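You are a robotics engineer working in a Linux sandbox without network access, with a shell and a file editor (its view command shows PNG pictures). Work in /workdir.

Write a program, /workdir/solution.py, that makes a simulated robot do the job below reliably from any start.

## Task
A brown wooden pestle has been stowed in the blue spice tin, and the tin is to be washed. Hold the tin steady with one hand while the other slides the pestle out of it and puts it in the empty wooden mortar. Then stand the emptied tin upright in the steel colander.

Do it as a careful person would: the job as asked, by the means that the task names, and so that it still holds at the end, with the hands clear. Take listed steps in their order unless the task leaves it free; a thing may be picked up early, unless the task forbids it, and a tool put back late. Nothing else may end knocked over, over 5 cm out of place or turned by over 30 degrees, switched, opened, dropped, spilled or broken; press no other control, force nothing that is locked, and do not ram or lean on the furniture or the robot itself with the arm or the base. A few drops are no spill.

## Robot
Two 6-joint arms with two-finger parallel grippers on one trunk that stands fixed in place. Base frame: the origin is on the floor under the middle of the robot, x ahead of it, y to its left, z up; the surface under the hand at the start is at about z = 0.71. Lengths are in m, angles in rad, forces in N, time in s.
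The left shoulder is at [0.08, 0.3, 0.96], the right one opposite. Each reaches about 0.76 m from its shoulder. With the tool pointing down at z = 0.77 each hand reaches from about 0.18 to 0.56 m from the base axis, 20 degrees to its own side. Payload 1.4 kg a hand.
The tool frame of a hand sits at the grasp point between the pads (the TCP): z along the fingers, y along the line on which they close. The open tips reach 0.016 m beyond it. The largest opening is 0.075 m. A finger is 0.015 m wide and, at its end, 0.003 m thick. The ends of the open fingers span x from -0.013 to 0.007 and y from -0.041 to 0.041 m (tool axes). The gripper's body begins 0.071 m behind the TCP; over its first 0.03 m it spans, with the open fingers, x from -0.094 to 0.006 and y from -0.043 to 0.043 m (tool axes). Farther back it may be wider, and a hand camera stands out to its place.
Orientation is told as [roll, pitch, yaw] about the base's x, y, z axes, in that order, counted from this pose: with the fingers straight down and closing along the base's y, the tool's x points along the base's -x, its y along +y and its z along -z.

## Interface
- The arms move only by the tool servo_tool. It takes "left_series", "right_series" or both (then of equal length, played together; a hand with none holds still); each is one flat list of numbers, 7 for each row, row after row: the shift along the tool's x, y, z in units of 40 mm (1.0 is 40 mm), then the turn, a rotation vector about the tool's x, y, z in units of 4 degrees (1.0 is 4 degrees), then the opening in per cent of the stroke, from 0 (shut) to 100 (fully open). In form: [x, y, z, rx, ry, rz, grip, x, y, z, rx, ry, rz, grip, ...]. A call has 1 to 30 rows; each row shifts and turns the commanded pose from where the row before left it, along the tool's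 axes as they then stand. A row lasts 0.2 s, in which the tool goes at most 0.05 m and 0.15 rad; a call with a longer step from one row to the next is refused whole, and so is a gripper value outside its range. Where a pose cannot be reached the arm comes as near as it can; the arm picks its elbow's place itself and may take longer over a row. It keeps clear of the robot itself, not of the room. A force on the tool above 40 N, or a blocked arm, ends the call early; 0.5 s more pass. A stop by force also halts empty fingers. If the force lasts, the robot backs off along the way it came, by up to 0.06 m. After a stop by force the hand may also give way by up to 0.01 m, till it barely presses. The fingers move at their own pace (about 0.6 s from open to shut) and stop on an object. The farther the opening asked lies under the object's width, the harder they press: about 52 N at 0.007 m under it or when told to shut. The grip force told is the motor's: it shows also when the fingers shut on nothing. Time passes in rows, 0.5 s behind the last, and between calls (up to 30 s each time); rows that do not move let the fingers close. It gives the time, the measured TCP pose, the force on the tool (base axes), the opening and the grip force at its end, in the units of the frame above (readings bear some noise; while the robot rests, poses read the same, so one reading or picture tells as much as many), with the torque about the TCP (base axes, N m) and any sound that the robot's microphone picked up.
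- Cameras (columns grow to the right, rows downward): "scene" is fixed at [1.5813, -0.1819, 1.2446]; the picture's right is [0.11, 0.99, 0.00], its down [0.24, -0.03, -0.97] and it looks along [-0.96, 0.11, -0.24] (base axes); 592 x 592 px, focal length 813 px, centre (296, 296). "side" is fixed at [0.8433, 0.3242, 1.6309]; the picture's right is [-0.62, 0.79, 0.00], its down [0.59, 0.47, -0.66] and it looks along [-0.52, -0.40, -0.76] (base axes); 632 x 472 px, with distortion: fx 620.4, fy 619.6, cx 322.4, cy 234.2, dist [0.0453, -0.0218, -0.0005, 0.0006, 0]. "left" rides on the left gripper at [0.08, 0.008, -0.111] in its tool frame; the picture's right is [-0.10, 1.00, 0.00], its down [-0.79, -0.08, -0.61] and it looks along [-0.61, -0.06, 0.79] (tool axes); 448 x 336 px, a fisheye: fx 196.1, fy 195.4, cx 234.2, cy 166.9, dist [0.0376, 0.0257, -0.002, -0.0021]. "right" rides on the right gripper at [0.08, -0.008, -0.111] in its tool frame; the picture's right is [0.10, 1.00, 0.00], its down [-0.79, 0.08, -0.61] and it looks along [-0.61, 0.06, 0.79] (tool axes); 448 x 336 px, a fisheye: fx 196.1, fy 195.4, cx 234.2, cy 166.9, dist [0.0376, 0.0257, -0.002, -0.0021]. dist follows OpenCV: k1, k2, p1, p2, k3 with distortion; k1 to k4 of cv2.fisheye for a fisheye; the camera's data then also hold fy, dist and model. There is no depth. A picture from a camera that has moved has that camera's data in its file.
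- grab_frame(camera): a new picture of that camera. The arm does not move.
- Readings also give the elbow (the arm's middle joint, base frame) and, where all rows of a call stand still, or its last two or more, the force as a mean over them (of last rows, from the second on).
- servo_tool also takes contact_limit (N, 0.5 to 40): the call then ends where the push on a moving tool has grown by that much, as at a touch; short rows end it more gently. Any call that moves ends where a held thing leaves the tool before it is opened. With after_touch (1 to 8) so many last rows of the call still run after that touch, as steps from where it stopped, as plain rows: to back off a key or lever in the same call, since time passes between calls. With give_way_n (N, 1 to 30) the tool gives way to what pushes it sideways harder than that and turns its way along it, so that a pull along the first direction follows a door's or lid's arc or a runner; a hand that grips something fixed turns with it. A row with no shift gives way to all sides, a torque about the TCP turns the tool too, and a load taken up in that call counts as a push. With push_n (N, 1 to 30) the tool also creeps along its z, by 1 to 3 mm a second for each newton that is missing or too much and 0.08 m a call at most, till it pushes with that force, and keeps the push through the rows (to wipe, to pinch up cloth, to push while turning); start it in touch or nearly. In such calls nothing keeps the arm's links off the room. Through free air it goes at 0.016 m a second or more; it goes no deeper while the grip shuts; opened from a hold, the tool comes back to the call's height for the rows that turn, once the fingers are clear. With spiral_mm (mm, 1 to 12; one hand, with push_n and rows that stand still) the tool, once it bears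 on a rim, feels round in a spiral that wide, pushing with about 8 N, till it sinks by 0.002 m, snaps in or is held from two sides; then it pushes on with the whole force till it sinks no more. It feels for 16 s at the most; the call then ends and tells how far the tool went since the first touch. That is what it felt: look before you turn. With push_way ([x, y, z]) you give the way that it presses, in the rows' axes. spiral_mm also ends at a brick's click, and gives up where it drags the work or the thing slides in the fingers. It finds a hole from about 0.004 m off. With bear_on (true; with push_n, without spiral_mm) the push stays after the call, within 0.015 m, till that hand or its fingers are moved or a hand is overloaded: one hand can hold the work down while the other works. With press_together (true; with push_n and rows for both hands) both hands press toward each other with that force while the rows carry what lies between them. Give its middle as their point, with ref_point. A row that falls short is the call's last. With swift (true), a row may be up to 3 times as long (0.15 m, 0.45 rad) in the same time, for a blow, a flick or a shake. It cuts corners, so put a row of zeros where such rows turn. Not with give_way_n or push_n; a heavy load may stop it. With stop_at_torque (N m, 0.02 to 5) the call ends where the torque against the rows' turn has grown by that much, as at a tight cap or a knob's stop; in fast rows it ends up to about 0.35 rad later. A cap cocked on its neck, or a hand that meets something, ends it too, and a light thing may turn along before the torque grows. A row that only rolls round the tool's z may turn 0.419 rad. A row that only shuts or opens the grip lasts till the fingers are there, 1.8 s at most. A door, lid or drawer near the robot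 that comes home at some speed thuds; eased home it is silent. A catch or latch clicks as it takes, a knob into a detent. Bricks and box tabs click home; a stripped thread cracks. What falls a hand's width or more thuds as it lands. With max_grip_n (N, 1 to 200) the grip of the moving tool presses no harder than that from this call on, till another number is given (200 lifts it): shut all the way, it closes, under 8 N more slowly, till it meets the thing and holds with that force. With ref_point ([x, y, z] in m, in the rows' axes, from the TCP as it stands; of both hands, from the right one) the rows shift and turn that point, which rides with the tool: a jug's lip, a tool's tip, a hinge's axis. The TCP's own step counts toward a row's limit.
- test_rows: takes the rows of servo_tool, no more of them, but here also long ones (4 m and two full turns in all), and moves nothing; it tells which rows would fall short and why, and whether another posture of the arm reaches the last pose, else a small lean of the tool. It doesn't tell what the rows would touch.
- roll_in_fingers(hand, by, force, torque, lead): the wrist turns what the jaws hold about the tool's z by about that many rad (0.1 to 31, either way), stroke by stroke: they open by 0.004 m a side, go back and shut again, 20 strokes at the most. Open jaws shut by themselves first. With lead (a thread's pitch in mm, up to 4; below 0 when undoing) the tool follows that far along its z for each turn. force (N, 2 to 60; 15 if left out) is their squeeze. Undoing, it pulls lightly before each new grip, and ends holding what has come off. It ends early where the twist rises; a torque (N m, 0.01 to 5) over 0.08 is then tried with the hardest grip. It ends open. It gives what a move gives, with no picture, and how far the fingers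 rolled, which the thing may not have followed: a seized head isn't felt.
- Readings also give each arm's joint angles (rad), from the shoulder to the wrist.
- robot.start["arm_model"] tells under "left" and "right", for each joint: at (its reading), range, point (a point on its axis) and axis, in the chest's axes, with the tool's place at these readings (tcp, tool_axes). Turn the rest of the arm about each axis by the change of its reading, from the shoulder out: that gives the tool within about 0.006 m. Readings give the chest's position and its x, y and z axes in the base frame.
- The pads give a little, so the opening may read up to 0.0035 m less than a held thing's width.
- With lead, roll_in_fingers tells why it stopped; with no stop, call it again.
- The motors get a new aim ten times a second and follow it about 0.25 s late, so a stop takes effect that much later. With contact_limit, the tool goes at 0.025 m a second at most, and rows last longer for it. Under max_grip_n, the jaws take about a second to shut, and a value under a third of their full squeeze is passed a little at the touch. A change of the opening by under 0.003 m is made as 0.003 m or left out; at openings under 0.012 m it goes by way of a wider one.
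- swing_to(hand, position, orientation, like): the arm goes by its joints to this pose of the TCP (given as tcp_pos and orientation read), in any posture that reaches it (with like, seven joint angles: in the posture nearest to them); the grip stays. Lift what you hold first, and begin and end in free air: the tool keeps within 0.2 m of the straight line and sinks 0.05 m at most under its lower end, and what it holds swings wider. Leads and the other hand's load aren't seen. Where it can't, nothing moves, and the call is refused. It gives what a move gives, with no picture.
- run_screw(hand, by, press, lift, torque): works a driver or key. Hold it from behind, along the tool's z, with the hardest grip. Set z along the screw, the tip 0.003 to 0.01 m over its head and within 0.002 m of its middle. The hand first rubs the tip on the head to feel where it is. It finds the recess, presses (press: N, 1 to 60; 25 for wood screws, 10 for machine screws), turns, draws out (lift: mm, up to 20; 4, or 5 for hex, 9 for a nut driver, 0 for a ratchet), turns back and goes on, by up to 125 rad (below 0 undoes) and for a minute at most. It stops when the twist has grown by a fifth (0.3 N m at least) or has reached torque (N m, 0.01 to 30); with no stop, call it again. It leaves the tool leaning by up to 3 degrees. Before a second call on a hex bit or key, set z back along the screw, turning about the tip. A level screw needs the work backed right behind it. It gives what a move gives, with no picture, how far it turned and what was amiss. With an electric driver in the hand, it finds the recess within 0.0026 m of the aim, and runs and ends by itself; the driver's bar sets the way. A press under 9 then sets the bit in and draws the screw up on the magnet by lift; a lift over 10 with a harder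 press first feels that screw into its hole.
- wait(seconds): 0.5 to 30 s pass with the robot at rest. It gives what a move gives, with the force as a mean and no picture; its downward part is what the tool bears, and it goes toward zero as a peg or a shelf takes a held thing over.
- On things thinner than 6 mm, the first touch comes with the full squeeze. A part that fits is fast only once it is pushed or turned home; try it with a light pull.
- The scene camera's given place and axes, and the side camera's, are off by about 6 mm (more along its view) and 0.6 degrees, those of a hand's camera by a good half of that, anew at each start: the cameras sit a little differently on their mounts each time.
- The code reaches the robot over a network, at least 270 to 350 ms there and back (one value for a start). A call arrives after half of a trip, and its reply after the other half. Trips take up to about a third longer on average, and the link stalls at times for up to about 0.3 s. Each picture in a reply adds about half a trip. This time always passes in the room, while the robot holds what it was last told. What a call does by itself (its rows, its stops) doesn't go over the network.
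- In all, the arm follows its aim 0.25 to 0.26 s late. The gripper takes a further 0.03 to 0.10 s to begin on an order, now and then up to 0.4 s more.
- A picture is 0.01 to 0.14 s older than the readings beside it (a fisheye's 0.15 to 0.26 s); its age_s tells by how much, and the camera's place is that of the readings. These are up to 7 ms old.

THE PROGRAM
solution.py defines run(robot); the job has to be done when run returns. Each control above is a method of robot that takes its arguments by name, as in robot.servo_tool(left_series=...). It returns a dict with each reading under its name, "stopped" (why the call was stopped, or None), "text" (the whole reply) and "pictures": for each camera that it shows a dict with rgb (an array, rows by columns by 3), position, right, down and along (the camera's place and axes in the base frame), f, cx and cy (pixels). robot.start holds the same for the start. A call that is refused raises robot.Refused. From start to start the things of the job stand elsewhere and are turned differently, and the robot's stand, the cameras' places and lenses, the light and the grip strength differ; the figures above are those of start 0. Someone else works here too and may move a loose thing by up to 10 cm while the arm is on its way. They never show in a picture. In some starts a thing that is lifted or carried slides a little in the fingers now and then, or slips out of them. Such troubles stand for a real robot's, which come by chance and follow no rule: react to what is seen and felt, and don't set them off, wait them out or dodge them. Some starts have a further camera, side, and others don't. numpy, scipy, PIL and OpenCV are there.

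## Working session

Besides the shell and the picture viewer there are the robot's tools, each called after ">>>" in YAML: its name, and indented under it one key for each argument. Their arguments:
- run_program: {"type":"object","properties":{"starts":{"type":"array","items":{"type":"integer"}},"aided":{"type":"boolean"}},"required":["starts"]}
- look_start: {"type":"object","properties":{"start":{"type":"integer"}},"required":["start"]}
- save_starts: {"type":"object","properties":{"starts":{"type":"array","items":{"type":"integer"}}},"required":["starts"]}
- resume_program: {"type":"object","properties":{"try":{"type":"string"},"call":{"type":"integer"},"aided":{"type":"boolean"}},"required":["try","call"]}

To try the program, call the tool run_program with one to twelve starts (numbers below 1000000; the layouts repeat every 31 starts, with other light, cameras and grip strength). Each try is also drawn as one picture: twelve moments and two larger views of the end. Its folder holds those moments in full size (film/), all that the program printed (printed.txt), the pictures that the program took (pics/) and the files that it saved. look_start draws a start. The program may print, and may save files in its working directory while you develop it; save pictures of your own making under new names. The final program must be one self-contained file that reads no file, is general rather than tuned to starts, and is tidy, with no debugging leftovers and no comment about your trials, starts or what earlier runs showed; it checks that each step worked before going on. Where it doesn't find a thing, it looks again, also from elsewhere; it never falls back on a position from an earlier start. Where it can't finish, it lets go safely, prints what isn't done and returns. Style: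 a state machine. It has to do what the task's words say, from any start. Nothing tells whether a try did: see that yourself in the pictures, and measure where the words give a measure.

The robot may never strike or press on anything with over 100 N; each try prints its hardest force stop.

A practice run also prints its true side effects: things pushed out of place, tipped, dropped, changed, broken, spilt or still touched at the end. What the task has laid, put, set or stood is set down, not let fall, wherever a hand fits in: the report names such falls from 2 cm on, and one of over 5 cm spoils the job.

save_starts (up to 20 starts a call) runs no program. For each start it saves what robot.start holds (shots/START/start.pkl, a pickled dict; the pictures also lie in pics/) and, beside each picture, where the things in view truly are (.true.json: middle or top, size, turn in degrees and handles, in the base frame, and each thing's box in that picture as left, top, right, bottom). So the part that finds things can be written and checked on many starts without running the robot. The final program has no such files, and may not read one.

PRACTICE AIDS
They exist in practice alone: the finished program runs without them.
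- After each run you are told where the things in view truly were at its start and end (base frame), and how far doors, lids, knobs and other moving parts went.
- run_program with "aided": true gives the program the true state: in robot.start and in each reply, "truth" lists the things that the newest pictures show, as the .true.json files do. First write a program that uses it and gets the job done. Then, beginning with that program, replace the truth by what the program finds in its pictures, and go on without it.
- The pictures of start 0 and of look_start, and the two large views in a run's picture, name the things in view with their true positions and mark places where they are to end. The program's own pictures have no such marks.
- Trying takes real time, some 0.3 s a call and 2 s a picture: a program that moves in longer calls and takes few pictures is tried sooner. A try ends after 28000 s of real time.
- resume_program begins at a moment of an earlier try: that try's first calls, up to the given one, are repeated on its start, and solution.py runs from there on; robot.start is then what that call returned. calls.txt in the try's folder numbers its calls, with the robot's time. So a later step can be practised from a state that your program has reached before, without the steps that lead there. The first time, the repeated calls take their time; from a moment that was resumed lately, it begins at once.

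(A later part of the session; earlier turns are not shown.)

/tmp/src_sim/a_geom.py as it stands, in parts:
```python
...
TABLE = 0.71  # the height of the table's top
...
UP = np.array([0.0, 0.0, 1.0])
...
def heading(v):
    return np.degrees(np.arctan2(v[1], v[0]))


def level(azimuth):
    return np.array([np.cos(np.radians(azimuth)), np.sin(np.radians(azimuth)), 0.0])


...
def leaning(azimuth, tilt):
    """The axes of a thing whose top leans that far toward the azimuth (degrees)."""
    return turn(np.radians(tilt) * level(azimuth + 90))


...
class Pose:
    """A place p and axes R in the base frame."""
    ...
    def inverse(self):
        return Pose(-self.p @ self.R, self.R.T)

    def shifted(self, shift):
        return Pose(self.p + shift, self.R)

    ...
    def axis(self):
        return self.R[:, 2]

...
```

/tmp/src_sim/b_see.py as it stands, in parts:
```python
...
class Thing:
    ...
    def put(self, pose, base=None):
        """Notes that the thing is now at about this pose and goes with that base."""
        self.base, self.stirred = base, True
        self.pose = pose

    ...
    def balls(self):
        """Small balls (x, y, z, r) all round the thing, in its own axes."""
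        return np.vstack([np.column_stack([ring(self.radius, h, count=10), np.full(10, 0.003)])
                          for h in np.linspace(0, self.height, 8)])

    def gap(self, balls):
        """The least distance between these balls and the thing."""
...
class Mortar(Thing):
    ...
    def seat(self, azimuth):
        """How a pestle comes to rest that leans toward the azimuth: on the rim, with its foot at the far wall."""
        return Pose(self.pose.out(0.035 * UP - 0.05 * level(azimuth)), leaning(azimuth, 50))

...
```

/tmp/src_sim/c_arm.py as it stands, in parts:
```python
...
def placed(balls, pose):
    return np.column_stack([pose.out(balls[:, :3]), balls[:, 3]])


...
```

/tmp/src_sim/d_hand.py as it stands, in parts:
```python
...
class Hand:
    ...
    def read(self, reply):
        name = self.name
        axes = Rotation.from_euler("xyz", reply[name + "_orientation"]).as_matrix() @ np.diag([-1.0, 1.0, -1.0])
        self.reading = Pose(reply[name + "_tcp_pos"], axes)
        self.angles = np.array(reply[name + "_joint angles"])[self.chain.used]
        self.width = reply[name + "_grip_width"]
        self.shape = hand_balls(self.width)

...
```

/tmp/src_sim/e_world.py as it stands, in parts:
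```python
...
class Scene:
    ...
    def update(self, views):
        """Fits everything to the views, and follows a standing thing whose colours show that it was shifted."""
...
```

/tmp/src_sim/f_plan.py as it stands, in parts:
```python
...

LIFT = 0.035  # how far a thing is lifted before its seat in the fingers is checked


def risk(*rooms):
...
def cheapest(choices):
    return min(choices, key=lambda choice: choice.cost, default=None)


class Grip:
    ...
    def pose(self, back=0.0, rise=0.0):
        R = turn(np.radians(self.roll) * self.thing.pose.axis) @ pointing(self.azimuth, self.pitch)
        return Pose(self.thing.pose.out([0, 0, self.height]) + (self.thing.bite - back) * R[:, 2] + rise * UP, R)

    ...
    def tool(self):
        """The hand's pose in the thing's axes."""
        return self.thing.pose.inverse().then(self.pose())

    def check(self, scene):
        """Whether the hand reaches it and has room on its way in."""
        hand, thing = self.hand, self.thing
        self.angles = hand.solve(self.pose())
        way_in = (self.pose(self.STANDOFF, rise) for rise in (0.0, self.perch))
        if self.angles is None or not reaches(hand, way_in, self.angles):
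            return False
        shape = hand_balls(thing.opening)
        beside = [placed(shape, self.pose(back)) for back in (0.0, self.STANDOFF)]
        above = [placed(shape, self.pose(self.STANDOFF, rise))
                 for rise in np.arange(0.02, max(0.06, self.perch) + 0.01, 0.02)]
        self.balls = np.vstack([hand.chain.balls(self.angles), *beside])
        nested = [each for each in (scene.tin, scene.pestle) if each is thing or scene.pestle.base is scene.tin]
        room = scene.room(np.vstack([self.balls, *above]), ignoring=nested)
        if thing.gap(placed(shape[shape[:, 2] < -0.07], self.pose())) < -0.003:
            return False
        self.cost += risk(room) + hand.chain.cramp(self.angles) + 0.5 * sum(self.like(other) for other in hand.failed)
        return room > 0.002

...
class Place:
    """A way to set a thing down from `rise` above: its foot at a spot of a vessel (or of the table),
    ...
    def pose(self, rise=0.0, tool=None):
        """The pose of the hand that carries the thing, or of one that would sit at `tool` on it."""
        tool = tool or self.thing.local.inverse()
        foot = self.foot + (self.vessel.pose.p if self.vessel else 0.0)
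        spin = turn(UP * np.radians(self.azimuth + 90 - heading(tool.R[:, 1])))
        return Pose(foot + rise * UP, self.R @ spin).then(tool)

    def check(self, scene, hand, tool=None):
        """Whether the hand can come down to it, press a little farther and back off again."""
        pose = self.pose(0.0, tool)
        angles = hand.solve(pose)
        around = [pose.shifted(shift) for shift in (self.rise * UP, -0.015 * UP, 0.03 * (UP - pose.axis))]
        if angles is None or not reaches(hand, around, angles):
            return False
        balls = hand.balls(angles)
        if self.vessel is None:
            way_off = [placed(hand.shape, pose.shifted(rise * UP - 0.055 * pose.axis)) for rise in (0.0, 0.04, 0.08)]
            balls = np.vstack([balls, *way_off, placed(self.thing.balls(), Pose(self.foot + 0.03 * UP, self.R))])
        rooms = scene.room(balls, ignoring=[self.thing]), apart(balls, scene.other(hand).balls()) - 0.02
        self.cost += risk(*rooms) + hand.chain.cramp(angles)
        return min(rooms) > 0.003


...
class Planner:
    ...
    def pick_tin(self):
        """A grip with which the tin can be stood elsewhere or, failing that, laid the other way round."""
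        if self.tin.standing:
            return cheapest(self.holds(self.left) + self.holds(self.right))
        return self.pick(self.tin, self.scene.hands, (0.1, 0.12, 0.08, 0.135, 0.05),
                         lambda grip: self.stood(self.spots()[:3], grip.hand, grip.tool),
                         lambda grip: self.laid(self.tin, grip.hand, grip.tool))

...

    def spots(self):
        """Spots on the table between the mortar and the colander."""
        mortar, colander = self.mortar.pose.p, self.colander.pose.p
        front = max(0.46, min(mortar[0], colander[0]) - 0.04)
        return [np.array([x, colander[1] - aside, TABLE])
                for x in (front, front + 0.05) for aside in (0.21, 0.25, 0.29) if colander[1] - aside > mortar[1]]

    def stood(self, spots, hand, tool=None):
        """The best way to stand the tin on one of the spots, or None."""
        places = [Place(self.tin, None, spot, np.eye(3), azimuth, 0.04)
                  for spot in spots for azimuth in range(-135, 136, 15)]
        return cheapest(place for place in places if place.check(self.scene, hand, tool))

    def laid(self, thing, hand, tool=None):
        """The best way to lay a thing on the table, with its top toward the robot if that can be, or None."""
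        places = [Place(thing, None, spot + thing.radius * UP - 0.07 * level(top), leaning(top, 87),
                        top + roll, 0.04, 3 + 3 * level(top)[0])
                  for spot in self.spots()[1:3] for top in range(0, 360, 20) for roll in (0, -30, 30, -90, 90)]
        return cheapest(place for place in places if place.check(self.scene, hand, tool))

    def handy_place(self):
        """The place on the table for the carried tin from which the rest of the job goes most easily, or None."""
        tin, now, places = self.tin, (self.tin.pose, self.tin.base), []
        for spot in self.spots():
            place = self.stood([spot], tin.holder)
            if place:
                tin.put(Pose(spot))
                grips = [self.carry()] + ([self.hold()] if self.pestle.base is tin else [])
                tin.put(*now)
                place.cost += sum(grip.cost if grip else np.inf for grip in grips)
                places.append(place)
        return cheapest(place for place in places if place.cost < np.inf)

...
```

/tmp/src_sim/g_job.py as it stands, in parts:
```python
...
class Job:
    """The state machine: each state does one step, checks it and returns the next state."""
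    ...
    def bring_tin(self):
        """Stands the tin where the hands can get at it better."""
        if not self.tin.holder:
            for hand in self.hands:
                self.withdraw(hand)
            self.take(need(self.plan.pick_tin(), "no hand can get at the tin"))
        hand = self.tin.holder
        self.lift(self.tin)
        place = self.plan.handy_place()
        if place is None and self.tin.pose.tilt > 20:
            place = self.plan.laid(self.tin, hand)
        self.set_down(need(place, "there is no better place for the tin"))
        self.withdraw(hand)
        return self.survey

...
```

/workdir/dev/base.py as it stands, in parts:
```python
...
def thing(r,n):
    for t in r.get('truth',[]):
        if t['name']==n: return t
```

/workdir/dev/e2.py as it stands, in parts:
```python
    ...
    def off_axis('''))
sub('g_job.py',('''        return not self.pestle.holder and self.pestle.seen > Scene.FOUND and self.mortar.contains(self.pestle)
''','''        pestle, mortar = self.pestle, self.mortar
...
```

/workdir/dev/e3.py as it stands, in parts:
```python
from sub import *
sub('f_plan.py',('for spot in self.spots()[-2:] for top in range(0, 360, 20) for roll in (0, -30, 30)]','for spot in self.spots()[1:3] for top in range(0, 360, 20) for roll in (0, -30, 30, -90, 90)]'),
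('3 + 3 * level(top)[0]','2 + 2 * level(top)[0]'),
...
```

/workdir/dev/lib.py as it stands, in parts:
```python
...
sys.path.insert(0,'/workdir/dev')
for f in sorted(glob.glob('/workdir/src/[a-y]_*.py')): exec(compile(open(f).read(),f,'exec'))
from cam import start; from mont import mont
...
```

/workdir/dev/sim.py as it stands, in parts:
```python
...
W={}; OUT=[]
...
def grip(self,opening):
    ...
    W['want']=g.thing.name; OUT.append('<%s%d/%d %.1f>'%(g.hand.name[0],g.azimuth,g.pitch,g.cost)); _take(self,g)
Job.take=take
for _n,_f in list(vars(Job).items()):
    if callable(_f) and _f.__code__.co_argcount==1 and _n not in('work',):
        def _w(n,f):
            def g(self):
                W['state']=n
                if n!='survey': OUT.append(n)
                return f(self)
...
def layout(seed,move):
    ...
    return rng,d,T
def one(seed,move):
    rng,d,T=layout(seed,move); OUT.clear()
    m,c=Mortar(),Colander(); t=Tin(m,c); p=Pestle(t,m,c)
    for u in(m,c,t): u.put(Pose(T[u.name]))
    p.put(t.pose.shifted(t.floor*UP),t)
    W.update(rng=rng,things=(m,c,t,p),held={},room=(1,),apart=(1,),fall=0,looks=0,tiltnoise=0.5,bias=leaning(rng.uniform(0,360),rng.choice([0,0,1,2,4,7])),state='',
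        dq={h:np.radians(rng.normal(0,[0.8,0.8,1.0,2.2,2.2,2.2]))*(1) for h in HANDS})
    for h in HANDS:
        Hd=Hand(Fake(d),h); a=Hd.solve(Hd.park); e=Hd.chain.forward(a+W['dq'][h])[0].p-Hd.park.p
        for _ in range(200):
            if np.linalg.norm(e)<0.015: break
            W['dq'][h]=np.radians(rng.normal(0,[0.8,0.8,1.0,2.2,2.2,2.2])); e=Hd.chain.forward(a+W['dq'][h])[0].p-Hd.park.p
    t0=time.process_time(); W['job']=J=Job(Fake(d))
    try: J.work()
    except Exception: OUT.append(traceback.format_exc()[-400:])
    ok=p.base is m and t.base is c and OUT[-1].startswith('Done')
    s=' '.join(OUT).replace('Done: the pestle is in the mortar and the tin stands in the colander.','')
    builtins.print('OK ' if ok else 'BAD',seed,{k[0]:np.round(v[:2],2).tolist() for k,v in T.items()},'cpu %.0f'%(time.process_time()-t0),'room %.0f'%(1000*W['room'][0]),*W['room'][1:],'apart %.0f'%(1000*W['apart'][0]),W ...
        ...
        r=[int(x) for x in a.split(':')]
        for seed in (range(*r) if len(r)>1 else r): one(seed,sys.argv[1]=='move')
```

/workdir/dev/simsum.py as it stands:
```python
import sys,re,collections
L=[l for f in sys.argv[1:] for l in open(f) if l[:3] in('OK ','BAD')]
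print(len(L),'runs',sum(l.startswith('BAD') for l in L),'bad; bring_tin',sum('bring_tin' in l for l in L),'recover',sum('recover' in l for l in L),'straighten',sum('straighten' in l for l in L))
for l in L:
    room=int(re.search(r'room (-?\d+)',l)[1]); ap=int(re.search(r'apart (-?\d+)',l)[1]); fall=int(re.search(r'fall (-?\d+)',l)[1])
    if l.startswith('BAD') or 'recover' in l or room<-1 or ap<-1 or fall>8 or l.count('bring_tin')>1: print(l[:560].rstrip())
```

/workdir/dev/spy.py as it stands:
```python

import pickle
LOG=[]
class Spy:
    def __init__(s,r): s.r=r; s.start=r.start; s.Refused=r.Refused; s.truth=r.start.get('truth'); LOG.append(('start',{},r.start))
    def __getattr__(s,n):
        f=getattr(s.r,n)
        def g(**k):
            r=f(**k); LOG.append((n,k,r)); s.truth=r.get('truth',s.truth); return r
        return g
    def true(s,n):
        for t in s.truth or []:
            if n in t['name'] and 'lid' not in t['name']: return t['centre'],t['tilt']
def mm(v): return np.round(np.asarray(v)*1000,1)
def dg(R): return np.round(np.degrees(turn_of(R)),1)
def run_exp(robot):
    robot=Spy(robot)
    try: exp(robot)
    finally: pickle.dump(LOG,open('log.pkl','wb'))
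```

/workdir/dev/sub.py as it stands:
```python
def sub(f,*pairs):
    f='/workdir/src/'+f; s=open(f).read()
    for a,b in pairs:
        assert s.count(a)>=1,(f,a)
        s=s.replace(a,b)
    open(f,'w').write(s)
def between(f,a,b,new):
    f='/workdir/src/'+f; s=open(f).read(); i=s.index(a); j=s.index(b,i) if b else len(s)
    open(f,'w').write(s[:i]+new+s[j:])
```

```bash
cd /workdir/dev; python - <<'E'
s=open('sim.py').read()
s=s.replace("def one(seed,move):\n    rng,d,T=layout(seed,move); OUT.clear()","def one(seed,mode):\n    rng,d,T=layout(seed,mode=='move'); OUT.clear()")
s=s.replace("    W.update(rng=rng","""    if mode=='lie':
        p.put(m.seat(250),m); Job.SETBACKS=6
        while 1:
            top=rng.uniform(0,360); mid=T['tin']+[rng.uniform(-0.13,0.08),rng.uniform(-0.08,0.08),0.036]
            t.put(Pose(mid-0.08*level(top),leaning(top,90)))
            if min(v.gap(placed(t.balls(),t.pose)) for v in (m,c))>0.0 and mid[0]>0.42: break
        T['tin']=mid; OUT.append('top %.0f'%top)
    W.update(rng=rng""")
s=s.replace("one(seed,sys.argv[1]=='move')","one(seed,sys.argv[1])")
s=s.replace("for f in sorted","for f in sorted")
s=s.replace("""Job.take=take
""","""Job.take=take
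_sd=Job.set_down
def sd(self,p):
    if p.vessel is None: OUT.append('[%s]'%('lay %.0f'%(heading(p.R[:,2])%360) if p.R[2,2]<0.5 else 'stand'))
    _sd(self,p)
Job.set_down=sd
""")
open('sim.py','w').write(s)
s=open('lib.py').read()
s=s.replace("glob.glob('/workdir/src/[a-y]_*.py')","glob.glob(__import__('os').environ.get('SRC','/workdir/src')+'/[a-y]_*.py')")
open('lib.py','w').write(s)
from sub import *
between('f_plan.py',"    def laid(self","    def handy_place",'''    def laid(self, thing, hand, tool=None, tops=TOPS):
        """The best way to lay a thing on the table with the hand over it, at the first heading that works, or None."""
        axes = (tool or thing.local.inverse()).R
        over = heading(axes[:, 1]) - heading(axes[:, 2]) - 90
        for top in tops:
            places = [Place(thing, None, spot + thing.radius * UP - 0.07 * level(top), leaning(top, 87),
                            top + over + roll, 0.04) for spot in self.spots()[:3] for roll in (0, -30, 30)]
            place = cheapest(place for place in places if place.check(self.scene, hand, tool))
            if place and place.cost < 1.5:
                return place
        return None

''')
sub('f_plan.py',
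("""is checked
""","""is checked
TOPS = (210, 180, 240, 150, 270, 120, 300)  # headings of a lying thing's top, from the handiest to stand it up
"""),
("""        \"\"\"A grip with which the tin can be stood elsewhere or, failing that, laid the other way round.\"\"\"""",
"""        \"\"\"A grip with which the tin can be stood elsewhere or, failing that, laid in a handier way.\"\"\""""),
("""                         lambda grip: self.stood(self.spots()[:3], grip.hand, grip.tool),
                         lambda grip: self.laid(self.tin, grip.hand, grip.tool))""",
"""                         lambda grip: grip.tool.axis[2] < 0 and self.stood(self.spots()[:3], grip.hand, grip.tool),
                         *(lambda grip, top=top: self.laid(self.tin, grip.hand, grip.tool, [top]) for top in TOPS))"""))
E
awk 'length>120 {print FILENAME": "FNR}' ../src/*.py; pgrep -f "sim.py move" ; python simsum.py s3.txt | head -1; (timeout 560 python sim.py lie 300:331 > s1.txt 2>&1; ) ; cat s1.txt | sed "s/'m.*'t'://; s/[a-z_]*\/[a-z_\/]* //" | cut -c1-330
```

```text
9597
68 runs 0 bad; bring_tin 16 recover 0 straighten 0
OK  300 { [0.63, -0.18]} cpu 13 room 10 bring_tin right tin apart 115 place_tin fall 0 | top 241 take_tin bring_tin <r61/75 0.5> [stand] take_tin <l-50/50 0.2> place_tin finish 
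OK  301 { [0.55, -0.11]} cpu 14 room 11 place_tin left tin apart 102 bring_tin fall 0 | top 144 take_tin bring_tin <r324/45 0.1> [stand] take_tin <l-40/55 0.1> place_tin finish 
OK  302 { [0.5, -0.06]} cpu 13 room 12 bring_tin right tin apart 90 bring_tin fall 0 | top 200 take_tin bring_tin <r19/45 0.1> [stand] take_tin <l-40/55 0.1> place_tin finish 
OK  303 { [0.55, 0.05]} cpu 14 room 9 bring_tin left colander apart 122 bring_tin fall 0 | top 77 take_tin bring_tin <l257/45 0.9> [stand] take_tin <l-30/55 0.1> place_tin finish 
OK  304 { [0.58, 0.03]} cpu 14 room 8 place_tin left tin apart 157 bring_tin fall 0 | top 202 take_tin bring_tin <r22/45 0.1> [stand] take_tin <l-30/55 0.1> place_tin finish 
OK  305 { [0.61, -0.08]} cpu 15 room 6 bring_tin right mortar apart 66 place_tin fall 0 | top 257 take_tin bring_tin <r77/60 0.7> [lay 210] take_tin <l-149/135 0.7> place_tin finish 
OK  306 { [0.51, -0.11]} cpu 16 room 5 place_tin left colander apart 67 place_tin fall 0 | top 21 take_tin bring_tin <l21/75 0.8> [lay 210] take_tin <l-149/120 0.3> place_tin finish 
OK  307 { [0.6, -0.07]} cpu 16 room 7 place_tin left tin apart 154 place_tin fall 0 | top 228 take_tin bring_tin <r47/45 0.1> [stand] take_tin <l-40/55 0.1> place_tin finish 
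OK  308 { [0.58, -0.02]} cpu 11 room 11 place_tin left tin apart 133 bring_tin fall 0 | top 247 take_tin bring_tin <r67/60 0.4> [stand] take_tin <l-40/55 0.1> place_tin finish 
OK  309 { [0.47, 0.06]} cpu 14 room 3 bring_tin left colander apart 114 place_tin fall 0 | top 84 take_tin bring_tin <l264/90 0.2> [lay 210] take_tin <l-150/135 0.6> place_tin finish 
OK  310 { [0.61, -0.02]} cpu 14 room 5 bring_tin right colander apart 128 place_tin fall 0 | top 187 take_tin bring_tin <r6/45 0.4> [stand] take_tin <l-50/55 0.1> place_tin finish 
OK  311 { [0.66, 0.02]} cpu 26 room 10 bring_tin left tin apart 70 place_tin fall 0 | top 54 take_tin bring_tin bring_tin: no hand can get at the tin recover take_tin bring_tin <l54/60 1.5> [lay 300] take_tin bring_tin <r120/90 0.1> [lay 210] take_tin <l-149/135 0.7> place_tin finish 
OK  312 { [0.54, -0.05]} cpu 6 room 10 place_tin left colander apart -0 take_tin fall 0 | top 198 take_tin <l-161/135 1.3> place_tin finish 
OK  313 { [0.63, -0.01]} cpu 13 room 0 bring_tin right colander apart 129 bring_tin fall 0 | top 227 take_tin bring_tin <r47/45 0.3> [stand] take_tin <l-40/50 0.3> place_tin finish 
OK  314 { [0.58, 0.04]} cpu 21 room -13 bring_tin left colander [ 0.088  0.007 -0.119] 0.016 tcp [0.575 0.045 0.773] 13 apart 169 place_tin fall 0 | top 332 take_tin bring_tin <l-27/60 1.0> [lay 300] take_tin bring_tin <r-60/105 0.2> [stand] take_tin <l-40/55 0.1> place_tin finish 
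BAD 315 { [0.69, -0.03]} cpu 11 room 30 bring_tin left colander apart 471 bring_tin fall 0 | top 283 take_tin bring_tin bring_tin: no hand can get at the tin recover take_tin bring_tin bring_tin: no hand can get at the tin recover take_tin bring_tin bring_tin: no hand can get at the tin recover take_tin give_up Not done: the tin
OK  316 { [0.42, -0.02]} cpu 23 room 6 take_tin left tin apart 162 bring_tin fall 0 | top 359 take_tin bring_tin <l-1/75 0.1> [lay 210] take_tin bring_tin <r29/45 0.2> [stand] take_tin <l-30/55 0.1> place_tin finish 
OK  317 { [0.55, 0.08]} cpu 22 room 5 bring_tin right mortar apart 239 bring_tin fall 0 | top 336 take_tin bring_tin <l-23/60 0.1> [lay 240] take_tin bring_tin <r59/45 0.2> [stand] take_tin <l-30/55 0.1> place_tin finish 
BAD 318 { [0.67, -0.04]} cpu 11 room 200 bring_tin right pestle apart 337 bring_tin fall 0 | top 345 take_tin bring_tin bring_tin: no hand can get at the tin recover take_tin bring_tin bring_tin: no hand can get at the tin recover take_tin bring_tin bring_tin: no hand can get at the tin recover take_tin give_up Not done: the tin
BAD 319 { [0.73, -0.03]} cpu 10 room 62 bring_tin left colander apart 468 bring_tin fall 0 | top 76 take_tin bring_tin bring_tin: no hand can get at the tin recover take_tin bring_tin bring_tin: no hand can get at the tin recover take_tin bring_tin bring_tin: no hand can get at the tin recover take_tin give_up Not done: the tin 
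BAD 320 { [0.59, -0.01]} cpu 10 room 26 bring_tin right pestle apart 365 bring_tin fall 0 | top 217 take_tin bring_tin bring_tin: no hand can get at the tin recover take_tin bring_tin bring_tin: no hand can get at the tin recover take_tin bring_tin bring_tin: no hand can get at the tin recover take_tin give_up Not done: the tin 
OK  321 { [0.6, -0.03]} cpu 12 room 3 bring_tin right mortar apart 143 place_tin fall 0 | top 237 take_tin bring_tin <r57/45 0.3> [stand] take_tin <l-30/55 0.1> place_tin finish 
OK  322 { [0.58, -0.04]} cpu 13 room 10 place_tin left tin apart 120 bring_tin fall 0 | top 111 take_tin bring_tin <l291/45 0.1> [stand] take_tin <l-30/55 0.1> place_tin finish 
BAD 323 { [0.64, 0.08]} cpu 10 room 41 bring_tin right pestle apart 493 bring_tin fall 0 | top 100 take_tin bring_tin bring_tin: no hand can get at the tin recover take_tin bring_tin bring_tin: no hand can get at the tin recover take_tin bring_tin bring_tin: no hand can get at the tin recover take_tin give_up Not done: the tin d
BAD 324 { [0.5, 0.01]} cpu 15 room 8 bring_tin right pestle apart 170 give_up fall 0 | top 88 take_tin bring_tin <l268/90 0.5> [lay 210] bring_tin: the left hand has no free way to [ 0.42 -0.04  0.79] recover place_tin bring_tin [lay 210] bring_tin: the left hand has no free way to [ 0.42 -0.04  0.8 ] recover place_tin bring_tin
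OK  325 { [0.48, -0.02]} cpu 13 room 5 bring_tin right colander apart 71 bring_tin fall 0 | top 192 take_tin bring_tin <r11/45 0.3> [stand] take_tin <l-40/55 0.2> place_tin finish 
OK  326 { [0.62, -0.09]} cpu 30 room -3 bring_tin right colander [-0.002  0.043 -0.03 ] 0.008431372549019609 tcp [ 0.636 -0.091  0.782] 59 apart 111 bring_tin fall 0 | top 17 take_tin bring_tin <r17/60 0.9> [lay 120] take_tin bring_tin <r300/60 0.9> [stand] take_tin bring_tin <l-40/14 0.0> [stand] take_tin <l-40/45 0.8> place_ti
OK  327 { [0.53, -0.06]} cpu 13 room -1 bring_tin left mortar [-0.085  0.047 -0.056] 0.012 tcp [ 0.544 -0.048  0.762] -88 apart 93 bring_tin fall 0 | top 51 take_tin bring_tin <l231/60 1.1> [stand] take_tin <l-70/55 0.2> place_tin finish 
OK  328 { [0.54, -0.0]} cpu 27 room -1 bring_tin left colander [ 0.088 -0.007 -0.119] 0.016 tcp [0.486 0.017 0.815] -120 apart 250 place_tin fall 0 | top 334 take_tin bring_tin <l-25/45 0.2> [lay 240] take_tin bring_tin <r60/45 0.1> [stand] take_tin <l-30/55 0.1> place_tin finish 
BAD 329 { [0.44, 0.03]} cpu 11 room 5 give_up left colander apart 187 bring_tin fall 0 | top 356 take_tin bring_tin <l-4/75 0.6> bring_tin: there is no better place for the tin recover place_tin bring_tin bring_tin: there is no better place for the tin recover place_tin bring_tin bring_tin: there is no better place for the tin r
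OK  330 { [0.66, 0.05]} cpu 28 room -2 bring_tin left colander [ 0.088  0.007 -0.119] 0.016 tcp [0.447 0.107 0.774] -36 apart 94 bring_tin fall 0 | top 354 take_tin bring_tin <r-5/45 1.1> [lay 120] take_tin bring_tin <l300/60 0.4> [stand] take_tin <l-30/55 0.1> place_tin finish 
```

```bash
cd /workdir/dev; python - <<'E'
from sub import *
sub('f_plan.py',
("""        above = [placed(shape, self.pose(self.STANDOFF, rise))
                 for rise in np.arange(0.02, max(0.06, self.perch) + 0.01, 0.02)]
""","""        above = [placed(shape, self.pose(self.STANDOFF, rise))
                 for rise in np.arange(0.02, max(0.06, self.perch) + 0.01, 0.02)] + [placed(shape, self.pose(0, LIFT))]
"""),
("""            way_off = [placed(hand.shape, pose.shifted(rise * UP - 0.055 * pose.axis)) for rise in (0.0, 0.04, 0.08)]
            balls = np.vstack([balls, *way_off, placed(""","""            ways = [placed(hand.shape, pose.shifted(rise * UP - back * pose.axis))
                    for back, rise in ((0.0, self.rise), (0.055, 0.0), (0.055, 0.04), (0.055, 0.08))]
            balls = np.vstack([balls, *ways, placed("""),
("self.stood(self.spots()[:3], grip.hand, grip.tool)","self.stood(self.spots(), grip.hand, grip.tool)"),
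("""    def spots(self):
        \"\"\"Spots on the table between the mortar and the colander.\"\"\"""","""    def spots(self, rows=3):
        \"\"\"Spots on the table between the mortar and the colander, in rows from the front.\"\"\""""),
("""        return [np.array([x, colander[1] - aside, TABLE])
                for x in (front, front + 0.05) for aside in (0.21, 0.25, 0.29) if colander[1] - aside > mortar[1]]""",
"""        return [np.array([front + 0.05 * i, colander[1] - aside, TABLE])
                for i in range(rows) for aside in (0.21, 0.25, 0.29) if colander[1] - aside > mortar[1]]"""),
("for spot in self.spots()[:3] for roll","for spot in self.spots() for roll"),
("        for spot in self.spots():\n            place = self.stood([spot]","        for spot in self.spots(2):\n            place = self.stood([spot]"))
sub('g_job.py',
("""            place = self.plan.laid(self.tin, hand)
        self.set_down""","""            place = self.plan.stood(self.plan.spots(), hand) or self.plan.laid(self.tin, hand)
        self.set_down"""))
E
awk 'length>120 {print FILENAME": "FNR}' ../src/*.py; pgrep -f "sim.py move" ; python simsum.py s3.txt | head -1; pkill -f "sim.py move"; (timeout 560 python sim.py lie 300:316 > s1.txt 2>&1 & timeout 560 python sim.py lie 316:331 > s2.txt 2>&1; wait) ; cat s1.txt s2.txt | sed "s/'m.*'t'://; s/[a-z_]*\/[a-z_\/]* //; s/take_tin bring_tin/TB/g; s/apart.*fall//" | cut -c1-290
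```

```text
90 runs 0 bad; bring_tin 20 recover 0 straighten 0
OK  300 { [0.63, -0.18]} cpu 13 room 10 bring_tin right tin  0 | top 241 TB <r61/75 0.5> [stand] take_tin <l-50/50 0.2> place_tin finish 
OK  301 { [0.55, -0.11]} cpu 16 room 11 place_tin left tin  0 | top 144 TB <r324/45 0.1> [stand] take_tin <l-40/55 0.1> place_tin finish 
OK  302 { [0.5, -0.06]} cpu 15 room 12 place_tin left tin  0 | top 200 TB <r19/45 0.1> [stand] take_tin <l-40/55 0.1> place_tin finish 
OK  303 { [0.55, 0.05]} cpu 16 room 9 bring_tin left colander  0 | top 77 TB <l257/45 0.9> [stand] take_tin <l-30/55 0.1> place_tin finish 
OK  304 { [0.58, 0.03]} cpu 14 room 8 place_tin left tin  0 | top 202 TB <r22/45 0.1> [stand] take_tin <l-30/55 0.1> place_tin finish 
OK  305 { [0.61, -0.08]} cpu 17 room 6 bring_tin right mortar  0 | top 257 TB <r77/60 0.7> [lay 210] take_tin <l-149/135 0.7> place_tin finish 
OK  306 { [0.51, -0.11]} cpu 19 room 5 place_tin left colander  0 | top 21 TB <l21/75 0.8> [lay 210] take_tin <l-149/120 0.3> place_tin finish 
OK  307 { [0.6, -0.07]} cpu 16 room 7 place_tin left tin  0 | top 228 TB <r47/45 0.1> [stand] take_tin <l-40/55 0.1> place_tin finish 
OK  308 { [0.58, -0.02]} cpu 13 room 11 place_tin left tin  0 | top 247 TB <r67/60 0.4> [stand] take_tin <l-40/55 0.1> place_tin finish 
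OK  309 { [0.47, 0.06]} cpu 24 room 6 bring_tin left colander  0 | top 84 TB <l264/90 0.2> [lay 210] TB <r29/45 0.1> [stand] take_tin <l-40/55 0.1> place_tin finish 
OK  310 { [0.61, -0.02]} cpu 19 room 5 bring_tin right colander  0 | top 187 TB <r6/45 0.4> [stand] take_tin <l-50/55 0.1> place_tin finish 
OK  311 { [0.66, 0.02]} cpu 39 room 8 place_tin left tin  0 | top 54 TB bring_tin: no hand can get at the tin recover TB <r54/45 1.0> [lay 300] TB <r119/90 0.2> [lay 210] TB <r29/45 0.1> [stand] take_tin <l-40/55 0.1> place_tin finish 
OK  312 { [0.54, -0.05]} cpu 7 room 10 place_tin left colander  0 | top 198 take_tin <l-161/135 1.3> place_tin finish 
OK  313 { [0.63, -0.01]} cpu 14 room 0 bring_tin right colander  0 | top 227 TB <r47/45 0.3> [stand] take_tin <l-40/50 0.3> place_tin finish 
OK  314 { [0.58, 0.04]} cpu 40 room 5 bring_tin right colander  0 | top 332 TB <r-27/60 0.9> [lay 120] TB <r300/90 0.2> [lay 210] TB <r30/45 0.1> [stand] take_tin <l-40/55 0.1> place_tin finish 
BAD 315 { [0.69, -0.03]} cpu 11 room 30 bring_tin left colander  0 | top 283 TB bring_tin: no hand can get at the tin recover TB bring_tin: no hand can get at the tin recover TB bring_tin: no hand can get at the tin recover take_tin give_up Not done: the tin does not stand in the colander.
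OK  316 { [0.42, -0.02]} cpu 29 room 6 take_tin left tin  0 | top 359 TB <l-1/75 0.1> [lay 210] TB <r29/45 0.2> [stand] take_tin <l-30/55 0.1> place_tin finish 
OK  317 { [0.55, 0.08]} cpu 33 room 9 take_tin left tin  0 | top 336 TB <l-23/45 0.1> [lay 240] TB <l-119/90 0.5> [stand] take_tin <l-30/55 0.1> place_tin finish 
BAD 318 { [0.67, -0.04]} cpu 13 room 200 bring_tin right pestle  0 | top 345 TB bring_tin: no hand can get at the tin recover TB bring_tin: no hand can get at the tin recover TB bring_tin: no hand can get at the tin recover take_tin give_up Not done: the tin does not stand in the colander.
BAD 319 { [0.73, -0.03]} cpu 12 room 62 bring_tin left colander  0 | top 76 TB bring_tin: no hand can get at the tin recover TB bring_tin: no hand can get at the tin recover TB bring_tin: no hand can get at the tin recover take_tin give_up Not done: the tin does not stand in the colander.
BAD 320 { [0.59, -0.01]} cpu 12 room 26 bring_tin right pestle  0 | top 217 TB bring_tin: no hand can get at the tin recover TB bring_tin: no hand can get at the tin recover TB bring_tin: no hand can get at the tin recover take_tin give_up Not done: the tin does not stand in the colander.
OK  321 { [0.6, -0.03]} cpu 15 room 3 bring_tin right mortar  0 | top 237 TB <r57/45 0.3> [stand] take_tin <l-30/55 0.1> place_tin finish 
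OK  322 { [0.58, -0.04]} cpu 17 room 10 place_tin left tin  0 | top 111 TB <l291/45 0.1> [stand] take_tin <l-30/55 0.1> place_tin finish 
BAD 323 { [0.64, 0.08]} cpu 12 room 41 bring_tin right pestle  0 | top 100 TB bring_tin: no hand can get at the tin recover TB bring_tin: no hand can get at the tin recover TB bring_tin: no hand can get at the tin recover take_tin give_up Not done: the tin does not stand in the colander.
OK  324 { [0.5, 0.01]} cpu 17 room 8 bring_tin right pestle  0 | top 88 TB <l268/90 0.4> [lay 210] take_tin <l-149/135 0.7> place_tin finish 
OK  325 { [0.48, -0.02]} cpu 16 room 5 bring_tin right colander  0 | top 192 TB <r11/45 0.3> [stand] take_tin <l-40/55 0.2> place_tin finish 
OK  326 { [0.62, -0.09]} cpu 38 room 4 bring_tin right colander  0 | top 17 TB <r17/45 1.1> [lay 300] TB <r119/90 0.3> [lay 180] TB <r0/45 0.3> [stand] take_tin <l-40/45 0.8> place_tin finish 
OK  327 { [0.53, -0.06]} cpu 14 room -1 bring_tin left mortar [-0.085  0.047 -0.056] 0.012 tcp [ 0.544 -0.048  0.762] -88  0 | top 51 TB <l231/60 1.1> [stand] take_tin <l-70/55 0.2> place_tin finish 
OK  328 { [0.54, -0.0]} cpu 31 room 6 bring_tin left colander  0 | top 334 TB <l-25/45 0.1> [lay 240] TB <r59/45 0.1> [stand] take_tin <l-30/55 0.1> place_tin finish 
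OK  329 { [0.44, 0.03]} cpu 14 room 10 bring_tin right colander  0 | top 356 TB <r-4/90 0.8> [stand] take_tin <l-20/55 0.2> place_tin finish 
OK  330 { [0.66, 0.05]} cpu 25 room 8 bring_tin left tin  0 | top 354 TB <l-5/45 0.6> [lay 240] TB <r60/45 0.2> [stand] take_tin <l-30/55 0.1> place_tin finish 
```

```bash
cd /workdir; ls; ls dev src; wc -l src/*.py; cat dev/build.sh; cat dev/b.sh
```

```text
__pycache__
dev
pics
runs
shots
solution.py
src
src_v1
src_v2
src_v3
src_v4
start0
summ.py
dev:
at.py
b.sh
base.py
build.sh
c1.txt
c2.txt
cal.pkl
cam.py
carries.py
cls.py
cover.py
cover2.py
e1.py
e2.py
e3.py
e4.py
feas.py
feas2.py
final_017.py
final_candidate_1.py
fing.py
fing2.py
hook.py
inj1.py
inj2.py
inj3.py
inj4.py
inject.py
jo.py
jumps.py
lag.py
lag2.py
lag3.py
lay.pkl
layouts.txt
lib.py
m1.png
m2.png
mont.py
p1a.txt
p1b.txt
plan0.py
plan1.py
plan2.py
plan_after.txt
plan_before.txt
q1.py
q2.py
q3.py
qa.py
r1.pkl
r2.pkl
refit.py
refit2.py
replay.py
rp.py
rp2.py
rp3.py
rp4.py
s1.txt
s2.txt
s3.txt
same.py
seen.py
sim.py
simsum.py
slides.py
spy.py
sub.py
surv0.py
t1.py
tr.py
v1.py
var1.py
x1.py
x2.py
x3.py
x4.py
x5.py
x6.py
x7.py
x8.py
x9.py
y1.py
y1_0.pkl
y1_1.pkl
y2.py
y3.py
y4.py
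y5.py
y6.py
y7.py
y8.py

src:
a_geom.py
b_see.py
c_arm.py
d_hand.py
e_world.py
f_plan.py
g_job.py
z_run.py
  112 src/a_geom.py
  468 src/b_see.py
   81 src/c_arm.py
  120 src/d_hand.py
  173 src/e_world.py
  336 src/f_plan.py
  317 src/g_job.py
    4 src/z_run.py
 1611 total
#!/bin/bash
cd /workdir; cat src/[a-y]_*.py "$@" > solution.py
#!/bin/bash
cd /workdir; cat src/[a-y]_*.py dev/spy.py dev/hook.py "$@" > solution.py
```

```bash
cd /workdir/dev; (timeout 560 python sim.py still 0:16 > /tmp/s1.txt 2>&1 &) ; timeout 560 python sim.py still 16:31 > /tmp/s2.txt 2>&1; sleep 20; tail -20 /tmp/s1.txt; tail -20 /tmp/s2.txt
```

```text
OK  0 {'m': [0.51, -0.24], 'c': [0.44, 0.18], 't': [0.54, -0.04]} cpu 13 room 7 take_tin left tin take_tin/back_off apart 8 grip_pestle fall 0 | hold_tin <l10/14 1.0> grip_pestle <r50/45 0.9> draw_pestle place_pestle take_tin <l-10/55 0.2> place_tin finish 
OK  1 {'m': [0.61, -0.19], 'c': [0.51, 0.24], 't': [0.67, 0.0]} cpu 10 room 10 place_tin left tin place_tin/withdraw/back_off apart 0 grip_pestle fall 0 | hold_tin <l-15/14 1.6> grip_pestle <r40/25 1.6> draw_pestle place_pestle take_tin <l-10/35 1.2> place_tin finish 
OK  2 {'m': [0.63, -0.31], 'c': [0.49, 0.25], 't': [0.59, -0.06]} cpu 14 room 8 place_tin left tin place_tin/withdraw/back_off apart 8 grip_pestle fall 0 | hold_tin <l0/14 0.9> grip_pestle <r40/45 0.7> draw_pestle place_pestle take_tin <l-30/45 0.5> place_tin finish 
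OK  3 {'m': [0.59, -0.28], 'c': [0.62, 0.18], 't': [0.66, -0.05]} cpu 9 room 3 place_tin left colander place_tin/sd/set_down/touch_down apart 8 grip_pestle fall 0 | hold_tin <l0/14 1.3> grip_pestle <r60/25 1.2> draw_pestle place_pestle take_tin <l-20/30 1.6> place_tin finish 
OK  4 {'m': [0.6, -0.3], 'c': [0.48, 0.24], 't': [0.56, 0.0]} cpu 12 room 9 hold_tin left tin take/take/move apart 8 grip_pestle fall 0 | hold_tin <l10/14 1.0> grip_pestle <r50/45 1.1> draw_pestle place_pestle take_tin <l-10/55 0.2> place_tin finish 
OK  5 {'m': [0.61, -0.22], 'c': [0.49, 0.23], 't': [0.63, 0.0]} cpu 9 room 7 place_tin left tin place_tin/withdraw/back_off apart 8 grip_pestle fall 0 | hold_tin <l-5/14 1.5> grip_pestle <r60/30 1.0> draw_pestle place_pestle take_tin <l-10/45 0.6> place_tin finish 
OK  6 {'m': [0.51, -0.25], 'c': [0.45, 0.22], 't': [0.54, -0.09]} cpu 11 room 7 take_tin left tin take_tin/back_off apart 9 grip_pestle fall 0 | hold_tin <l-40/14 0.9> grip_pestle <r10/45 1.0> draw_pestle place_pestle take_tin <l-40/50 0.3> place_tin finish 
OK  7 {'m': [0.49, -0.2], 'c': [0.5, 0.33], 't': [0.64, 0.0]} cpu 11 room 6 take_tin left tin take_tin/back_off apart 9 grip_pestle fall 0 | hold_tin <l-25/14 1.2> grip_pestle <r40/35 1.1> draw_pestle place_pestle take_tin <l-30/45 0.5> place_tin finish 
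OK  8 {'m': [0.51, -0.28], 'c': [0.57, 0.11], 't': [0.64, -0.11]} cpu 13 room 2 hold_tin left colander take/take/move apart 6 grip_pestle fall 0 | hold_tin <l-5/14 1.5> grip_pestle <r60/30 0.9> draw_pestle place_pestle take_tin bring_tin [stand] take_tin <l-50/55 0.2> place_tin finish 
OK  9 {'m': [0.72, -0.31], 'c': [0.59, 0.26], 't': [0.68, 0.0]} cpu 8 room 8 place_tin left tin place_tin/withdraw/back_off apart 7 grip_pestle fall 0 | hold_tin <l-15/14 1.4> grip_pestle <r40/25 1.2> draw_pestle place_pestle take_tin <l-20/35 1.0> place_tin finish 
OK  10 {'m': [0.52, -0.15], 'c': [0.51, 0.23], 't': [0.55, 0.0]} cpu 10 room 9 take_tin left tin take_tin/back_off apart 5 grip_pestle fall 0 | hold_tin <l-5/14 1.2> grip_pestle <r40/45 1.4> draw_pestle place_pestle take_tin <l-20/55 0.2> place_tin finish 
OK  11 {'m': [0.59, -0.26], 'c': [0.45, 0.18], 't': [0.54, -0.02]} cpu 10 room 7 place_tin left tin place_tin/withdraw/travel apart 14 grip_pestle fall 0 | hold_tin <l25/14 1.1> grip_pestle <r70/45 0.7> draw_pestle place_pestle take_tin <l-60/55 0.2> place_tin finish 
OK  12 {'m': [0.66, -0.34], 'c': [0.54, 0.36], 't': [0.61, 0.0]} cpu 13 room 9 take_tin left tin take_tin/back_off apart 9 grip_pestle fall 0 | hold_tin <l-5/14 1.4> grip_pestle <r70/25 1.0> draw_pestle place_pestle take_tin <l-30/50 0.3> place_tin finish 
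OK  13 {'m': [0.56, -0.2], 'c': [0.47, 0.25], 't': [0.59, 0.0]} cpu 12 room 9 place_tin left tin place_tin/withdraw/travel apart 10 grip_pestle fall 0 | hold_tin <l-10/14 1.0> grip_pestle <r40/45 0.7> draw_pestle place_pestle take_tin <l-10/50 0.3> place_tin finish 
OK  14 {'m': [0.48, -0.18], 'c': [0.47, 0.23], 't': [0.51, 0.0]} cpu 12 room 8 hold_tin left tin take/take/move apart 11 grip_pestle fall 0 | hold_tin <l10/14 0.9> grip_pestle <r50/45 0.9> draw_pestle place_pestle take_tin <l-20/55 0.2> place_tin finish 
OK  15 {'m': [0.53, -0.13], 'c': [0.4, 0.27], 't': [0.45, 0.05]} cpu 12 room 6 take_tin left tin take_tin/back_off apart 10 grip_pestle fall 0 | hold_tin <l10/14 1.2> grip_pestle <r50/45 0.9> draw_pestle place_pestle take_tin <l-70/55 0.2> place_tin finish 
OK  16 {'m': [0.59, -0.38], 'c': [0.58, 0.08], 't': [0.64, -0.15]} cpu 38 room 7 hold_tin left tin take/take/move apart 7 grip_pestle fall 0 | hold_tin make_room bring_tin <r40/14 0.0> [stand] hold_tin <l-30/14 1.1> grip_pestle <r10/45 1.1> draw_pestle place_pestle take_tin <l-40/35 1.0> place_tin finish 
OK  17 {'m': [0.46, -0.2], 'c': [0.4, 0.26], 't': [0.5, 0.0]} cpu 11 room 7 place_tin left tin place_tin/withdraw/travel apart 14 grip_pestle fall 0 | hold_tin <l0/14 1.1> grip_pestle <r40/45 0.9> draw_pestle place_pestle take_tin <l-10/55 0.1> place_tin finish 
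OK  18 {'m': [0.62, -0.35], 'c': [0.53, 0.31], 't': [0.59, -0.04]} cpu 12 room 8 take_tin left tin take/take/move apart 5 grip_pestle fall 0 | hold_tin <l-50/14 1.1> grip_pestle <r10/45 1.1> draw_pestle place_pestle take_tin <l-30/45 0.4> place_tin finish 
OK  19 {'m': [0.51, -0.18], 'c': [0.44, 0.23], 't': [0.48, 0.0]} cpu 10 room 8 take_tin left tin take_tin/back_off apart 10 grip_pestle fall 0 | hold_tin <l0/14 1.0> grip_pestle <r40/45 0.9> draw_pestle place_pestle take_tin <l-20/55 0.2> place_tin finish 
OK  20 {'m': [0.63, -0.22], 'c': [0.49, 0.33], 't': [0.6, 0.0]} cpu 11 room 7 place_tin left tin place_tin/withdraw/back_off apart 9 grip_pestle fall 0 | hold_tin <l0/14 1.3> grip_pestle <r40/45 0.9> draw_pestle place_pestle take_tin <l-30/50 0.3> place_tin finish 
OK  21 {'m': [0.5, -0.36], 'c': [0.55, 0.13], 't': [0.64, -0.16]} cpu 13 room 7 bring_tin left tin bring_tin/withdraw/back_off apart 8 grip_pestle fall 0 | hold_tin <l-35/14 1.0> grip_pestle <r10/45 0.9> draw_pestle place_pestle take_tin bring_tin [stand] take_tin <l-50/55 0.1> place_tin finish 
OK  22 {'m': [0.69, -0.4], 'c': [0.53, 0.24], 't': [0.64, -0.08]} cpu 10 room 8 take_tin left tin take/take/move apart 8 grip_pestle fall 0 | hold_tin <l-25/14 1.0> grip_pestle <r50/25 1.0> draw_pestle place_pestle take_tin <l-30/30 1.4> place_tin finish 
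OK  23 {'m': [0.51, -0.28], 'c': [0.55, 0.21], 't': [0.59, -0.02]} cpu 10 room 8 hold_tin left tin take/take/move apart 13 grip_pestle fall 0 | hold_tin <l10/14 1.2> grip_pestle <r50/45 1.0> draw_pestle place_pestle take_tin <l-20/50 0.4> place_tin finish 
OK  24 {'m': [0.57, -0.23], 'c': [0.44, 0.3], 't': [0.6, 0.0]} cpu 12 room 11 place_tin left tin place_tin/withdraw/travel apart 8 grip_pestle fall 0 | hold_tin <l-30/14 1.2> grip_pestle <r10/45 1.1> draw_pestle place_pestle take_tin <l-30/50 0.2> place_tin finish 
OK  25 {'m': [0.6, -0.22], 'c': [0.47, 0.39], 't': [0.52, 0.05]} cpu 14 room 6 take_tin left tin take_tin/back_off apart 0 grip_pestle fall 0 | hold_tin <l-50/14 0.9> grip_pestle <r100/25 1.1> draw_pestle place_pestle take_tin <l-30/55 0.1> place_tin finish 
OK  26 {'m': [0.55, -0.31], 'c': [0.5, 0.21], 't': [0.59, -0.07]} cpu 12 room 7 take_tin left tin take_tin/back_off apart 11 grip_pestle fall 0 | hold_tin <l-30/14 1.0> grip_pestle <r10/45 0.9> draw_pestle place_pestle take_tin <l-30/45 0.6> place_tin finish 
OK  27 {'m': [0.56, -0.25], 'c': [0.46, 0.27], 't': [0.57, -0.05]} cpu 13 room 9 take_tin left tin take/take/move apart 7 grip_pestle fall 0 | hold_tin <l-40/14 1.1> grip_pestle <r0/45 1.2> draw_pestle place_pestle take_tin <l-30/50 0.3> place_tin finish 
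OK  28 {'m': [0.64, -0.35], 'c': [0.47, 0.17], 't': [0.59, -0.1]} cpu 11 room 9 take_tin left tin take/take/move apart 11 grip_pestle fall 0 | hold_tin <l-20/14 1.1> grip_pestle <r30/45 0.9> draw_pestle place_pestle take_tin <l-20/40 0.8> place_tin finish 
OK  29 {'m': [0.62, -0.21], 'c': [0.49, 0.21], 't': [0.59, -0.07]} cpu 12 room 8 place_tin left tin place_tin/withdraw/back_off apart 11 grip_pestle fall 0 | hold_tin <l-30/14 0.9> grip_pestle <r10/45 0.7> draw_pestle place_pestle take_tin <l-30/45 0.6> place_tin finish 
OK  30 {'m': [0.65, -0.19], 'c': [0.55, 0.27], 't': [0.59, -0.02]} cpu 12 room 10 place_tin left tin place_tin/withdraw/travel apart 7 grip_pestle fall 0 | hold_tin <l0/14 1.1> grip_pestle <r40/45 1.0> draw_pestle place_pestle take_tin <l-30/55 0.2> place_tin finish 
```

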